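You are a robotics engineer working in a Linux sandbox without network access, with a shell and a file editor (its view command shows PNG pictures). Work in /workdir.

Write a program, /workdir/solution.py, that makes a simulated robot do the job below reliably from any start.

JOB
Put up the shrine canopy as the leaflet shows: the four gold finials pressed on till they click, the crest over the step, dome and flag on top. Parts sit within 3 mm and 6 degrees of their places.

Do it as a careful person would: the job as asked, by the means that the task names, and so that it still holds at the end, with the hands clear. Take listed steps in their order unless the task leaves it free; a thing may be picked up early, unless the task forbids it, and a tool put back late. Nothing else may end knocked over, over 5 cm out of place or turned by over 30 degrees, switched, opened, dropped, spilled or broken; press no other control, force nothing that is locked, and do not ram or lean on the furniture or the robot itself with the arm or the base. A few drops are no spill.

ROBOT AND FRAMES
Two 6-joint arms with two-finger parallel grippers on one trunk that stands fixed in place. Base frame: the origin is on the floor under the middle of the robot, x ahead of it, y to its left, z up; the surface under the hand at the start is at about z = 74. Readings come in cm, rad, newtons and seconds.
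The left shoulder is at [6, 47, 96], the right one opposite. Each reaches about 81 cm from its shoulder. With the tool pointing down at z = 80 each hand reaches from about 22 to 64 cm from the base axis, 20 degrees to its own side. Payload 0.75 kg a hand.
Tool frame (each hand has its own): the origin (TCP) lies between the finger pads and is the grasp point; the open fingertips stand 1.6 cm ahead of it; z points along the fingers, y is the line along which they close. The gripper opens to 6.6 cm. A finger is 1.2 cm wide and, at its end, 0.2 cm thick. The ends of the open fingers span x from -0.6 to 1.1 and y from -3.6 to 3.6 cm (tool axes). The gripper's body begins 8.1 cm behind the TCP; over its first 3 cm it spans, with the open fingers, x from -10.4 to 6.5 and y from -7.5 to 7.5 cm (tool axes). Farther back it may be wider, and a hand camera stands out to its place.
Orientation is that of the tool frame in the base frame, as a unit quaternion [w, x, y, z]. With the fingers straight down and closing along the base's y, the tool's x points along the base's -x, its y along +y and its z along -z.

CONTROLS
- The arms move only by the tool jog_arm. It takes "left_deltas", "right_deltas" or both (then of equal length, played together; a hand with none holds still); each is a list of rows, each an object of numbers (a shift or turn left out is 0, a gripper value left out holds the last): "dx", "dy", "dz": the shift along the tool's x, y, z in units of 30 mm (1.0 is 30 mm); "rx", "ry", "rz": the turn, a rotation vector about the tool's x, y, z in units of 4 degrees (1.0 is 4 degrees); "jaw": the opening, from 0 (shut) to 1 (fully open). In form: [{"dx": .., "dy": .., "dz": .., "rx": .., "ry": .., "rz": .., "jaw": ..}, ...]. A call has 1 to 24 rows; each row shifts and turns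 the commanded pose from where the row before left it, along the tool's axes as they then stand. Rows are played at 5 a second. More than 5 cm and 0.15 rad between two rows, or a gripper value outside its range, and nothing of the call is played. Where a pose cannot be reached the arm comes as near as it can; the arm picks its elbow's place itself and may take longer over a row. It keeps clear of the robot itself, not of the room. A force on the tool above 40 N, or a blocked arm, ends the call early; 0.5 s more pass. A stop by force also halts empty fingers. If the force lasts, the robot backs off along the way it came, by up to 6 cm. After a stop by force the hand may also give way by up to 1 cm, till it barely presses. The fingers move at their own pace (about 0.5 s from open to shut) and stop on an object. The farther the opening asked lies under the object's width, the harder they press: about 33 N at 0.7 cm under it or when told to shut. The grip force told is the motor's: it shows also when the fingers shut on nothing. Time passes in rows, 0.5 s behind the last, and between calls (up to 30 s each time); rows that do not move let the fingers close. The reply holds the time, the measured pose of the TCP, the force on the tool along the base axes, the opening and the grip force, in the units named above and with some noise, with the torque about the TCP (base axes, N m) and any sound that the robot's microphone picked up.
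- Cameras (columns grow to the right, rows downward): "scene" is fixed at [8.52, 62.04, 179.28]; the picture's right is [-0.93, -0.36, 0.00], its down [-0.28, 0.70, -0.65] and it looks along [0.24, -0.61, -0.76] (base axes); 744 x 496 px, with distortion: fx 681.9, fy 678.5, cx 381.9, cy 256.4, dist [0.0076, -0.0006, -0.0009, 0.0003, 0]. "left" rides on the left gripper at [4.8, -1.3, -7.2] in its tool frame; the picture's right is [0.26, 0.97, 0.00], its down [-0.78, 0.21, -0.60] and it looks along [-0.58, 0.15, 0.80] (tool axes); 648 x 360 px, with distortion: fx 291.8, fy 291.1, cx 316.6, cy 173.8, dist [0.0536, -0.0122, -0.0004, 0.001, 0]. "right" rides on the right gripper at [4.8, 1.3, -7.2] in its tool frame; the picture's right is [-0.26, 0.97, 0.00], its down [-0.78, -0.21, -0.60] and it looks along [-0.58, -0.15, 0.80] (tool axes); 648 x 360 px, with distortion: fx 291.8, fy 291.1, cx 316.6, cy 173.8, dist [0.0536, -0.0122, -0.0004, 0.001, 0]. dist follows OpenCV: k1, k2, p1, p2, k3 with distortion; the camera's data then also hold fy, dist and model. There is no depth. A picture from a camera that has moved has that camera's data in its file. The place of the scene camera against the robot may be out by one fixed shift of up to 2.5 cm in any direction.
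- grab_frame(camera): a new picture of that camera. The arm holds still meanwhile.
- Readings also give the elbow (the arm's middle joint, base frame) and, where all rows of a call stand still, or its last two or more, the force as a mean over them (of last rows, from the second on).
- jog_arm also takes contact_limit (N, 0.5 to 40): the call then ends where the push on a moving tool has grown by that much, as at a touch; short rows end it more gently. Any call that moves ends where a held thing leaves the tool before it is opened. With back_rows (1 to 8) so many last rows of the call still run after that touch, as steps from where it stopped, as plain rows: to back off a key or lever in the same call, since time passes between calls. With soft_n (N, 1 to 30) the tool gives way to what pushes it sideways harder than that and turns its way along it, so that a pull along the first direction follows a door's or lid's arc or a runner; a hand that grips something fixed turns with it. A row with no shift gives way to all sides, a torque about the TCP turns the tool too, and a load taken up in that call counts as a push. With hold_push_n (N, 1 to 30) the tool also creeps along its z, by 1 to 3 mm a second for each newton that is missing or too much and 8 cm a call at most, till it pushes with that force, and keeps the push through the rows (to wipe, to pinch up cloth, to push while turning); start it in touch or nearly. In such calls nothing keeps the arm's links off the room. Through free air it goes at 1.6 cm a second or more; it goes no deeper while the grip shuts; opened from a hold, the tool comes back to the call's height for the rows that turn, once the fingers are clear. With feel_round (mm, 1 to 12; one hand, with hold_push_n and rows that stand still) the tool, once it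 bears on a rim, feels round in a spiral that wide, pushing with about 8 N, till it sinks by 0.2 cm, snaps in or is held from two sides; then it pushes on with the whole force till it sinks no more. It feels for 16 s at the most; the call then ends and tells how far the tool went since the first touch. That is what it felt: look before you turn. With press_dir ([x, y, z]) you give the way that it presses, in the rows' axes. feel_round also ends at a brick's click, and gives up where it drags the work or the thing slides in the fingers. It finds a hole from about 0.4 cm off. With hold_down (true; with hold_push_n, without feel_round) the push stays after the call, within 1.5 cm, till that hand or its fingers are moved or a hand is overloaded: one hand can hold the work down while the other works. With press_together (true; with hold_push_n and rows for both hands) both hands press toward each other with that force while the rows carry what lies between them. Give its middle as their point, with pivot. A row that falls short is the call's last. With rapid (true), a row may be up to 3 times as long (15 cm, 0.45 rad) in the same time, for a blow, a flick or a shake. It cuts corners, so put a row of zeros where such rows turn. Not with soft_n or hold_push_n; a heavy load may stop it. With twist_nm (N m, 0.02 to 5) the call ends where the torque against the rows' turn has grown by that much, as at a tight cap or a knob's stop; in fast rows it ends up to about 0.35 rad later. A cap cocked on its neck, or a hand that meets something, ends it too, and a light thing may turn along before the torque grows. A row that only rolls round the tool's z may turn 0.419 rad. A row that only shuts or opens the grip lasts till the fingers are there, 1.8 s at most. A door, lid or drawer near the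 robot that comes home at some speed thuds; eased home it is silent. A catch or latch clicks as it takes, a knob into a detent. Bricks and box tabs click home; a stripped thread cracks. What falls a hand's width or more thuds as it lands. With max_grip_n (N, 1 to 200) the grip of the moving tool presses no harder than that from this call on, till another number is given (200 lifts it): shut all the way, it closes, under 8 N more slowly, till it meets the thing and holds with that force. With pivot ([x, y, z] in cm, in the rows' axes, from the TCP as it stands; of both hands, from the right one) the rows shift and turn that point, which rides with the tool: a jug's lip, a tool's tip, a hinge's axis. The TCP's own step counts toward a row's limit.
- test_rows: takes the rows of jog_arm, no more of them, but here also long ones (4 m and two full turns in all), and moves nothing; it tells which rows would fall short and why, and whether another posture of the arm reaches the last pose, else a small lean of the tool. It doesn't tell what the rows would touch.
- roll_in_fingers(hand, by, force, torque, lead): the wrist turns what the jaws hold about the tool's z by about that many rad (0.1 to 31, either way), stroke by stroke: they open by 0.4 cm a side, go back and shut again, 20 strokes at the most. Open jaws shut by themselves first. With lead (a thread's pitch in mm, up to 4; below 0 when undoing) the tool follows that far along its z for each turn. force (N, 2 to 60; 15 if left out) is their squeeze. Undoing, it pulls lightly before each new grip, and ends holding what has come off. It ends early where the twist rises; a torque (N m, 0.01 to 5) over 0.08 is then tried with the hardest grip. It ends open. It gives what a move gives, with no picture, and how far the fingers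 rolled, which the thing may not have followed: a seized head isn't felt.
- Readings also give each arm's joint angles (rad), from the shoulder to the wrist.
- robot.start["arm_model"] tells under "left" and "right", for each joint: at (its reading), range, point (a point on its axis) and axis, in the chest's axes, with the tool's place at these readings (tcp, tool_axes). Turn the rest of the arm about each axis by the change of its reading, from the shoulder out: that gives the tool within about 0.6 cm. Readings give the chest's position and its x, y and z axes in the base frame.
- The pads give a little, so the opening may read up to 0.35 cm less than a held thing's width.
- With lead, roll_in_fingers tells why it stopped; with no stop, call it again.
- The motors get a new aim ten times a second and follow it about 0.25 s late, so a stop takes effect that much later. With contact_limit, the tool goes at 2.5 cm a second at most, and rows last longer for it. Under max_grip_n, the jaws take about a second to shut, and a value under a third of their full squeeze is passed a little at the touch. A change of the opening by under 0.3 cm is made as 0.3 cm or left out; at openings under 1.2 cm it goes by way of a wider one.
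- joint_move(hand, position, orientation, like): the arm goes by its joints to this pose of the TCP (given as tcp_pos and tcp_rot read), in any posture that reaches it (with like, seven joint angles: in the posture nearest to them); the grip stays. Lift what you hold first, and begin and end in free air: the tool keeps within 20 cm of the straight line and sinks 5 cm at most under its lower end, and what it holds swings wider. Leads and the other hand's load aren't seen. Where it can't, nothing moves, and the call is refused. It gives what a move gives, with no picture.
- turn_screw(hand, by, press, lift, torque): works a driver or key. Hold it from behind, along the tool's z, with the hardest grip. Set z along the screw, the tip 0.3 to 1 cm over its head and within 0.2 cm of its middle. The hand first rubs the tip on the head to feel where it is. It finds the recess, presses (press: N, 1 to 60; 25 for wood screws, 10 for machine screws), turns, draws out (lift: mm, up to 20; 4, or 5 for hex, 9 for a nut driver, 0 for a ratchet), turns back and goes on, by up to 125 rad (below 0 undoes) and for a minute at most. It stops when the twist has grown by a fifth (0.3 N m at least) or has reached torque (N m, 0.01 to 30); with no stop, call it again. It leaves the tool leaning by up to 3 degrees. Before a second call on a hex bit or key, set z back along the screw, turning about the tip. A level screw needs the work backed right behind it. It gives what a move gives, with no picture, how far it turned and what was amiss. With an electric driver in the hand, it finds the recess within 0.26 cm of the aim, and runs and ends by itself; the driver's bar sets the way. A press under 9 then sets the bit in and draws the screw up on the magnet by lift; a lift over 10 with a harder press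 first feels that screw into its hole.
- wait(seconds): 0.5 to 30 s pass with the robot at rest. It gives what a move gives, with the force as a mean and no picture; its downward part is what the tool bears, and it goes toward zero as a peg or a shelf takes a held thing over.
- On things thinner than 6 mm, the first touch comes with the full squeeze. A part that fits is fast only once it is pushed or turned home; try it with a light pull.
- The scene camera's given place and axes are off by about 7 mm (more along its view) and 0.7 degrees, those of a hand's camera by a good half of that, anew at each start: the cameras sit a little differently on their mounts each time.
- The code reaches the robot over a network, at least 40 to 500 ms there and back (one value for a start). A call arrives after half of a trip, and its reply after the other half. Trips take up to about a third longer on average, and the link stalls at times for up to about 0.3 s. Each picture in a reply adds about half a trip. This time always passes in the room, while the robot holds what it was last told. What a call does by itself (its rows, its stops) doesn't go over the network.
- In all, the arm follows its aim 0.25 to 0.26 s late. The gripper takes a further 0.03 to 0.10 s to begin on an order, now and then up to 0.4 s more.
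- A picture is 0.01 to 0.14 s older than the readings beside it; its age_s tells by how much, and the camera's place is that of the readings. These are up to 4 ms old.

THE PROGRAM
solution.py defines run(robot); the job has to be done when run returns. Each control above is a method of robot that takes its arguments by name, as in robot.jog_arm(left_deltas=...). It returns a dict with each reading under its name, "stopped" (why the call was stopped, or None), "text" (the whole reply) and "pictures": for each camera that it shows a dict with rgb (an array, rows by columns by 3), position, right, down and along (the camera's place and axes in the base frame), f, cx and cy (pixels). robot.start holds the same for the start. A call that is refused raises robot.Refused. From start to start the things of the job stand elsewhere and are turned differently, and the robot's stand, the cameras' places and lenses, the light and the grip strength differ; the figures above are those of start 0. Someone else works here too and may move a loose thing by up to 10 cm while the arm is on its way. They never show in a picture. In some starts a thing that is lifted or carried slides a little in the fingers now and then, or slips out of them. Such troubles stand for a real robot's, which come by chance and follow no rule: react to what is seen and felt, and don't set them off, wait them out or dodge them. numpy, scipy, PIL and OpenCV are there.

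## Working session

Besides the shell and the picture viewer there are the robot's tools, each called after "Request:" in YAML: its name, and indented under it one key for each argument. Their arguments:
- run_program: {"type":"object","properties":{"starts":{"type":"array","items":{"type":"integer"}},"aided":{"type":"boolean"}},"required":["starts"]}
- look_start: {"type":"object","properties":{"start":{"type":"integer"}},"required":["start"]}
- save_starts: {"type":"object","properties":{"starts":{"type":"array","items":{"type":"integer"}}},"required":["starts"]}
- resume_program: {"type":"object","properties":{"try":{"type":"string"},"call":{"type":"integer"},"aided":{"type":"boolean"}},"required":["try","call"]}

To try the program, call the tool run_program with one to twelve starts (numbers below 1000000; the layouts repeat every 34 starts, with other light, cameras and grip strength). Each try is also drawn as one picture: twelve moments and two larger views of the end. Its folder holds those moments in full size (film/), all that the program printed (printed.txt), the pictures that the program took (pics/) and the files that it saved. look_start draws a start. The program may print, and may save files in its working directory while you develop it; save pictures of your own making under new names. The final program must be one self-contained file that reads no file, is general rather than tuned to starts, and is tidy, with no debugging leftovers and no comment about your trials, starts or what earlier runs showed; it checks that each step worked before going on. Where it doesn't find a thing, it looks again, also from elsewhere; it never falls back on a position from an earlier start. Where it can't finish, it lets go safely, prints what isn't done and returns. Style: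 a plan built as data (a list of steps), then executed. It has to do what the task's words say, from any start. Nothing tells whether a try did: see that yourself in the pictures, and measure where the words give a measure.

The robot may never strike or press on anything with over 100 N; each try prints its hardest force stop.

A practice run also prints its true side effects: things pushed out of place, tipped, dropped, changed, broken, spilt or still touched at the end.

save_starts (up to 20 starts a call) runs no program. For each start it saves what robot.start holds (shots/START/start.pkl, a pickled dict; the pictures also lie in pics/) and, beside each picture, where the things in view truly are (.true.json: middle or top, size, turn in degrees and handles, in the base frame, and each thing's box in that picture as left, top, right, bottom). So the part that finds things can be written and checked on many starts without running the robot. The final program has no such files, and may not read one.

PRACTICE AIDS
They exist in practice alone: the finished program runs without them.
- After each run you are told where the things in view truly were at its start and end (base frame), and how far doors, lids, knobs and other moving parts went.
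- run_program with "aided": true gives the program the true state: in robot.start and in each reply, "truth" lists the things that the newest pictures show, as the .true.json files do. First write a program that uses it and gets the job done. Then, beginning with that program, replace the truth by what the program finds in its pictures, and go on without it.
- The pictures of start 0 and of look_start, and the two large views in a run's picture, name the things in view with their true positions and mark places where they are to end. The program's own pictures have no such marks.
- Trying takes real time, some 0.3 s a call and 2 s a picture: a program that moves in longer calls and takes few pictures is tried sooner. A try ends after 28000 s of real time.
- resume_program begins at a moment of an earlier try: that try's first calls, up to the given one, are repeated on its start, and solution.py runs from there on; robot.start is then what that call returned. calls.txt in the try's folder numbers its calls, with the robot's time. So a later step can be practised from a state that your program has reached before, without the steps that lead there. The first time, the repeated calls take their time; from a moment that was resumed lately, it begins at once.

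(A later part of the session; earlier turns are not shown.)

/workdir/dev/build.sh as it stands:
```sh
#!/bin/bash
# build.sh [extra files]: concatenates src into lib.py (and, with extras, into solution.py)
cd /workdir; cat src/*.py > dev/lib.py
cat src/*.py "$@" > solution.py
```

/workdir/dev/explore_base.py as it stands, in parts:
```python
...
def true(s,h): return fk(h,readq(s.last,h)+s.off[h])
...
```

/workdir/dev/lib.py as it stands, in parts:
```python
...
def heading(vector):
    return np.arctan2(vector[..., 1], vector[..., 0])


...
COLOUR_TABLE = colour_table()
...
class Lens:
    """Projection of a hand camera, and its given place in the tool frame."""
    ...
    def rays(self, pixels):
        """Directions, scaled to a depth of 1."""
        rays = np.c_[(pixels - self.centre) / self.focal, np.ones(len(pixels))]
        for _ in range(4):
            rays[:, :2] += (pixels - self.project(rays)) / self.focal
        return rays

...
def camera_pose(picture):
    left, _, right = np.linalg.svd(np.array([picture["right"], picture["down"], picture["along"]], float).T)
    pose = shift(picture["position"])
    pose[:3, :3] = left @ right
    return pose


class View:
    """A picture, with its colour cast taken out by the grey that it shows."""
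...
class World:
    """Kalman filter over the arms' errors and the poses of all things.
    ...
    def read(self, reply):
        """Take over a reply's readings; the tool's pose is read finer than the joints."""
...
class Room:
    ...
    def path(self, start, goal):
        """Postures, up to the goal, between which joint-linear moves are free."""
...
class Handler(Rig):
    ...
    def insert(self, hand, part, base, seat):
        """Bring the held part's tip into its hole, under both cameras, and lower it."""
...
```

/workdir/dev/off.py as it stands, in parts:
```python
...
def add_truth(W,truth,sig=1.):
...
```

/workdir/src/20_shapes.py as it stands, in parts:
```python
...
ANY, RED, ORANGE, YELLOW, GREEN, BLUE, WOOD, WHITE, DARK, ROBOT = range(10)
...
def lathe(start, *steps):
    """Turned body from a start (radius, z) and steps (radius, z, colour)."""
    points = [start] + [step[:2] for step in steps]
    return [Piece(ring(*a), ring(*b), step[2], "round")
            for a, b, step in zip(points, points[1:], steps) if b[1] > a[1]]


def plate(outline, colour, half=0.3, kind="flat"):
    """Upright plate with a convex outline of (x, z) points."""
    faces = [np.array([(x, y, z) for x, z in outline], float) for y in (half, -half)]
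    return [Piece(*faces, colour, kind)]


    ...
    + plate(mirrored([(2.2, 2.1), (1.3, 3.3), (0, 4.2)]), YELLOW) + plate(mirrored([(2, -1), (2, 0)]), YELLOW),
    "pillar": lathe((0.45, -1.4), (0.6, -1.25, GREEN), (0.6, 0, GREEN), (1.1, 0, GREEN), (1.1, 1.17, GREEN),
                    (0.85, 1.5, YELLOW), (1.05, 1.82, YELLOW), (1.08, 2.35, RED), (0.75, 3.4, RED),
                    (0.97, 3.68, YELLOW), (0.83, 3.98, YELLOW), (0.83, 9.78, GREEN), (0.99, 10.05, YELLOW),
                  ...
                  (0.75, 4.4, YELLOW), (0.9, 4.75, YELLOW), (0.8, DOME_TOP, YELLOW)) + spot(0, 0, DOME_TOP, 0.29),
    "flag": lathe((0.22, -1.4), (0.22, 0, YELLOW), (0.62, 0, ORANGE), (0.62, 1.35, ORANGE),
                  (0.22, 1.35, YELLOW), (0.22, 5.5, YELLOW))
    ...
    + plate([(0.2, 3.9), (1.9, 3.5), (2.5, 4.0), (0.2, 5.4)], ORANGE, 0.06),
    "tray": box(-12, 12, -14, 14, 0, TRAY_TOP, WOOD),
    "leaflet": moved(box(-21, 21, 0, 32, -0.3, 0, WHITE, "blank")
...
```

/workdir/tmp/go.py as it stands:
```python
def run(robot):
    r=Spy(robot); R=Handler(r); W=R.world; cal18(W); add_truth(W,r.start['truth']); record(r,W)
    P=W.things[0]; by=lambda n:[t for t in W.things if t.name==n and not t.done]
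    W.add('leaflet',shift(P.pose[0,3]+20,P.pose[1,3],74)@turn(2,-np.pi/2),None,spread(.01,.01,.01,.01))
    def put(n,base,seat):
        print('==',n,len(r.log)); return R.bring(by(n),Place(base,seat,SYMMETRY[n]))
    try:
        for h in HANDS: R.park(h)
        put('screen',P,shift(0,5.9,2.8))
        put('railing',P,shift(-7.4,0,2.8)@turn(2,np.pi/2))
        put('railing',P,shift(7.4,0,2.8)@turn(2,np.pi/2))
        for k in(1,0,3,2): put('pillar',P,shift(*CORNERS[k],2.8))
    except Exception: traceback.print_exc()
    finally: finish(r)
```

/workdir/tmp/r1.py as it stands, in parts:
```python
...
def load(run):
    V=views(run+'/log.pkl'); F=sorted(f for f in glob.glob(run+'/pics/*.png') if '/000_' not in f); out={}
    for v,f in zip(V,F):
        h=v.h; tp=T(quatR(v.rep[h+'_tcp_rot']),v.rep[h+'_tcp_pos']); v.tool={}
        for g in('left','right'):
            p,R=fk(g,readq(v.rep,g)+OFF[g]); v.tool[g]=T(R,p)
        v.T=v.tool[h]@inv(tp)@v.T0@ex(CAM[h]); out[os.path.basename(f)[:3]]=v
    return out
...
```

View /workdir/tmp/m1.png

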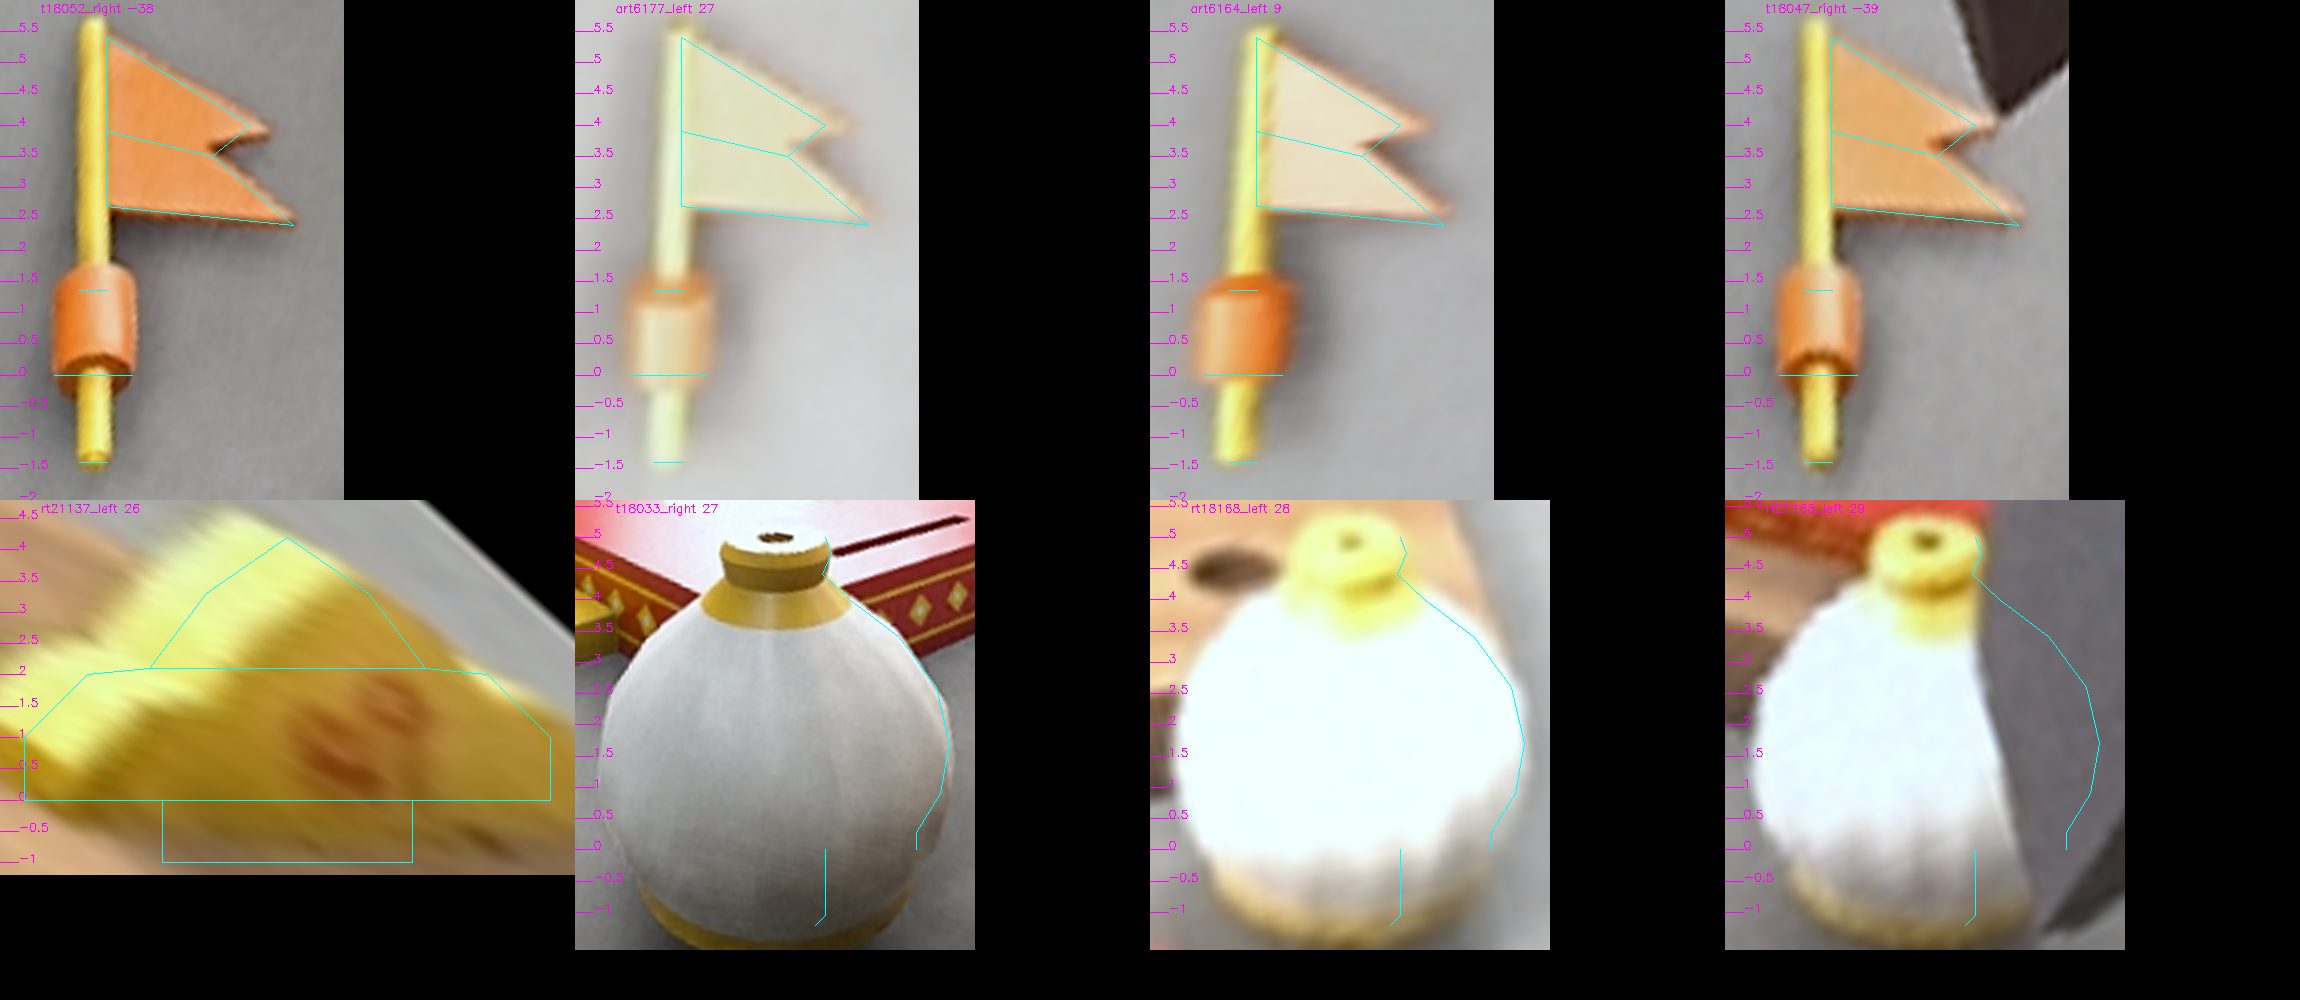

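```bash
cd /workdir; python3 - <<'EOF'
s=open('src/20_shapes.py').read()
a=s.index('    "flag": lathe'); b=s.index('    "tray": box')
s=s[:a]+'''    "flag": lathe((0.15, -1.4), (0.25, -1.3, YELLOW), (0.25, 0, YELLOW), (0.64, 0, ORANGE), (0.64, 1.3, ORANGE),
                  (0.25, 1.6, ORANGE), (0.25, 5.5, YELLOW))
    + plate([(0.2, 2.7), (3.35, 2.45), (1.85, 3.65), (0.2, 3.9)], ORANGE, 0.06)
    + plate([(0.2, 3.9), (1.85, 3.65), (2.85, 3.95), (0.2, 5.45)], ORANGE, 0.06),
'''+s[b:]
s=s.replace('(1.1, 1.17, GREEN)','(1.1, 1.15, GREEN)').replace('(0.85, 1.5, YELLOW), (1.05, 1.82, YELLOW), (1.08, 2.35, RED), (0.75, 3.4, RED)','(0.8, 1.5, YELLOW), (1.04, 1.8, YELLOW), (1.08, 2.25, RED), (0.78, 3.45, RED)')
open('src/20_shapes.py','w').write(s)
EOF
dev/build.sh dev/spy.py tmp/go.py; cat > tmp/a3.py <<'EOF'
import sys; sys.path.insert(0,'/workdir/dev')
from off import *
import json
for s in range(34):
    st=pickle.load(open(f'shots/{s}/start.pkl','rb')); pic=st['pictures']['scene']; T=json.load(open(glob.glob(f'shots/{s}/pics/*scene.true.json')[0])); T=T if isinstance(T,list) else T['things']
    t={}
    for x in T: t.setdefault(x['name'],x)
    W=World(st); add_truth(W,T); P=W.things[0].pose; A,B=[q.pose for q in W.things if q.name=='tray']
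    lens=Lens(pic,np.eye(4)); v=View('left',lens,pic['rgb']); m=(COLOUR_TABLE[RED][v.codes]>.5).astype(np.uint8)
    m=cv2.morphologyEx(m,cv2.MORPH_CLOSE,np.ones((3,3)))
    n,lab,stats,cen=cv2.connectedComponentsWithStats(m); cam=camera_pose(pic); d=lens.rays(cen)@cam[:3,:3].T; p=cam[:3,3]+d*((78.8-cam[2,3])/d[:,2:])
    c=[k for k in range(1,n) if p[k,0]>P[0,3]+14 and p[k,0]<P[0,3]+34 and abs(p[k,1]-P[1,3]+12)<18]; k=max(c,key=lambda k:stats[k,4]) if c else 0
    f=t.get('saffron flag',{}); d=t.get('dome',{})
    print('%2d plinth %5.1f %5.1f %4d trays %5.1f %5.1f %4d | %5.1f %5.1f %4d leaflet foot %5.1f %5.1f (%d) | flag %s t%s y%s | dome %s t%s'%(s,*P[:2,3],np.degrees(heading(P[:2,0])),*A[:2,3],np.degrees(heading(A[:2,0])),*B[:2,3],np.degrees(heading(B[:2,0])),p[k,0]-2.5-P[0,3],p[k,1]-P[1,3],stats[k,4],f.get('centre'),f.get('tilt'),f.get('yaw'),d.get('centre'),d.get('tilt')))
EOF
python3 tmp/a3.py
```

```text
 0 plinth  40.3 -24.3  -95 trays  42.7   7.4  -77 |  44.4 -51.3  -94 leaflet foot  24.2 -13.8 (544) | flag [24.1, -63.6, 74.4] t96 y11.0 | dome [58.7, -28.1, 77.1] t0
 1 plinth  56.6 -10.3  -65 trays  52.1  22.5  -89 |  53.9 -39.3  -84 leaflet foot  20.5 -15.5 (839) | flag [33.1, -31.3, 74.5] t98 y-99.0 | dome [43.7, -32.3, 77.9] t0
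 2 plinth  51.4  -2.8  -93 trays  52.4  26.4  -93 |  53.4 -32.5  -98 leaflet foot  23.9 -12.4 (813) | flag [34.3, -11.2, 74.4] t96 y-55.0 | dome [31.9, -24.7, 76.5] t123
 3 plinth  57.2 -21.4  -80 trays  52.2   9.2  -87 |  52.6 -49.0  -90 leaflet foot  16.4  -8.9 (853) | flag [39.7, -12.7, 74.4] t96 y99.0 | dome [35.0, -44.7, 77.1] t0
 4 plinth  56.6  -1.1 -102 trays  52.1  27.1  -77 |  50.9 -33.2  -95 leaflet foot  19.0 -16.3 (487) | flag [71.5, -16.0, 74.4] t96 y82.0 | dome [38.8, -7.0, 77.1] t0
 5 plinth  47.0 -14.6  -76 trays  43.8  15.2  -88 |  44.2 -44.1  -84 leaflet foot  21.3  -9.0 (806) | flag [28.2, -49.0, 74.4] t96 y50.0 | dome [28.8, -15.7, 77.1] t0
 6 plinth  52.1   2.8  -90 trays  47.1  30.3  -92 |  48.1 -26.5  -90 leaflet foot  16.6  -9.6 (970) | flag [32.3, 12.2, 74.4] t96 y55.0 | dome [41.2, -6.3, 76.5] t122
 7 plinth  55.4 -20.3  -91 trays  52.8   4.4  -89 |  52.7 -53.4  -85 leaflet foot  19.3 -16.6 (799) | flag [36.8, -61.8, 74.4] t96 y-40.0 | dome [39.8, -24.3, 77.1] t0
 8 plinth  56.9  -8.6  -88 trays  51.8  18.8  -96 |  50.8 -37.6  -93 leaflet foot  15.3 -10.8 (613) | flag [39.6, -19.6, 74.4] t96 y109.0 | dome [35.7, -7.8, 77.1] t0
 9 plinth  49.8 -11.9  -99 trays  48.6  20.0  -87 |  48.9 -38.5  -97 leaflet foot  24.3  -6.5 (1015) | flag [34.6, -4.1, 74.4] t96 y10.0 | dome [32.1, -17.4, 77.1] t0
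10 plinth  58.4   1.3 -102 trays  57.5  31.7  -87 |  57.0 -26.5  -90 leaflet foot  26.8 -16.4 (629) | flag [42.6, 0.5, 74.4] t96 y-22.0 | dome [43.1, -49.2, 77.1] t0
11 plinth  50.5  -5.5  -68 trays  48.3  25.8 -100 |  48.7 -32.8  -94 leaflet foot  23.4 -11.2 (238) | flag [28.0, -24.7, 74.4] t96 y92.0 | dome [32.3, -11.1, 77.1] t0
12 plinth  58.4 -18.5 -103 trays  56.9   9.6  -99 |  58.4 -47.3  -88 leaflet foot  20.2  -6.3 (852) | flag [38.6, -52.7, 74.4] t96 y32.0 | dome [40.4, -25.4, 77.1] t0
13 plinth  52.0 -11.3  -91 trays  48.2  15.2 -101 |  48.2 -42.8  -98 leaflet foot  18.9 -17.7 (610) | flag [33.9, -14.2, 74.4] t96 y-155.0 | dome [39.8, -33.6, 77.9] t0
14 plinth  51.6 -20.5  -89 trays  48.3  12.5  -81 |  48.8 -49.1  -99 leaflet foot  16.7 -16.7 (617) | flag [27.4, -62.3, 74.5] t101 y-88.0 | dome [33.0, -23.2, 77.1] t0
15 plinth  55.7  -5.0  -87 trays  52.3  22.4  -82 |  53.7 -37.5  -95 leaflet foot  20.6 -15.5 (998) | flag [38.7, -18.0, 74.4] t96 y163.0 | dome [57.8, -19.6, 77.1] t0
16 plinth  50.9  -3.1  -88 trays  47.8  26.2  -90 |  44.8 -32.4  -80 leaflet foot  14.8 -16.4 (1123) | flag [31.6, -17.3, 74.4] t96 y-41.0 | dome [32.5, -5.9, 77.1] t0
17 plinth  46.1 -20.0 -102 trays  43.0   6.5  -95 |  42.0 -51.5  -90 leaflet foot  12.5 -10.5 (379) | flag [31.1, -71.8, 74.4] t96 y155.0 | dome [28.6, -17.0, 77.1] t0
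18 plinth  44.2   2.9  -87 trays  42.4  32.3  -87 |  45.1 -27.3  -87 leaflet foot  18.2  -7.4 (425) | flag [56.1, -9.7, 74.4] t96 y81.0 | dome [33.7, -11.9, 77.1] t0
19 plinth  45.3 -11.9  -98 trays  43.1  16.5  -93 |  39.7 -44.8  -93 leaflet foot  17.5 -15.2 (612) | flag [51.9, -28.2, 74.4] t96 y-98.0 | dome [28.8, -23.7, 77.1] t0
20 plinth  50.2 -10.2  -76 trays  52.8  19.9  -91 |  53.6 -39.2  -89 leaflet foot  23.5  -7.2 (904) | flag [65.2, -16.5, 74.4] t96 y-165.0 | dome [34.6, -29.5, 77.1] t0
21 plinth  47.1  -2.1  -96 trays  47.1  26.3  -90 |  45.6 -33.9  -95 leaflet foot  18.5 -14.1 (464) | flag [62.2, -11.9, 74.4] t96 y25.0 | dome [41.3, -18.0, 77.1] t0
22 plinth  52.2  -0.1  -84 trays  48.7  32.1  -86 |  47.9 -26.0  -97 leaflet foot  14.8 -10.4 (586) | flag [32.2, -26.9, 74.4] t96 y-49.0 | dome [43.8, -50.7, 77.1] t0
23 plinth  50.9 -31.2  -78 trays  48.3   0.5  -88 |  46.4 -57.1  -89 leaflet foot  18.2 -10.0 (758) | flag [30.2, -40.7, 74.4] t96 y-165.0 | dome [33.0, -31.6, 77.1] t0
24 plinth  51.8 -11.6  -61 trays  47.3  16.1  -92 |  48.4 -44.9  -78 leaflet foot  16.9 -15.2 (617) | flag [31.3, -52.3, 74.4] t96 y-69.0 | dome [33.0, -16.1, 77.1] t0
25 plinth  51.2 -19.3 -121 trays  47.4  10.0  -91 |  47.7 -49.2  -93 leaflet foot  16.6  -9.2 (899) | flag None tNone yNone | dome [32.8, -31.0, 77.1] t0
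26 plinth  48.9 -10.5 -104 trays  48.2  19.9 -104 |  48.9 -37.0  -86 leaflet foot  23.6 -12.6 (573) | flag [34.4, -43.8, 75.5] t95 y5.0 | dome [29.3, -28.5, 77.1] t0
27 plinth  50.8 -25.6  -91 trays  47.8   1.3  -96 |  46.8 -56.2  -69 leaflet foot  18.4 -10.9 (1211) | flag [32.9, -57.9, 78.1] t2 y77.0 | dome [35.1, -29.2, 77.1] t0
28 plinth  47.0  -6.6  -84 trays  43.3  20.8  -92 |  44.0 -39.9 -100 leaflet foot  18.0 -17.4 (580) | flag [36.7, -13.9, 74.4] t96 y-2.0 | dome [42.4, -21.4, 77.1] t0
29 plinth  56.5  -3.8  -76 trays  57.0  25.5  -90 |  59.5 -31.3  -84 leaflet foot  24.8 -13.3 (771) | flag [54.6, -49.0, 74.4] t96 y27.0 | dome [39.8, -34.9, 77.1] t0
30 plinth  50.5   1.9  -96 trays  47.9  32.4  -78 |  47.0 -26.5  -90 leaflet foot  18.9 -11.2 (281) | flag [29.4, -36.9, 74.4] t96 y-152.0 | dome [42.2, -45.9, 77.1] t0
31 plinth  48.4 -14.9  -87 trays  47.9  17.7  -83 |  49.0 -42.0  -97 leaflet foot  19.6 -11.0 (753) | flag [27.1, -42.0, 74.4] t96 y101.0 | dome [30.8, -22.6, 77.1] t0
32 plinth  56.5 -11.8  -98 trays  52.6  16.2  -82 |  48.7 -45.3  -95 leaflet foot  16.9 -15.9 (950) | flag [56.0, -26.3, 74.4] t96 y-105.0 | dome [37.0, -8.0, 77.1] t0
33 plinth  52.0  -0.5  -84 trays  47.6  25.6  -93 |  47.0 -31.5  -90 leaflet foot  13.1  -6.8 (595) | flag [36.7, -53.9, 74.4] t96 y30.0 | dome [33.7, -11.2, 76.5] t122
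```

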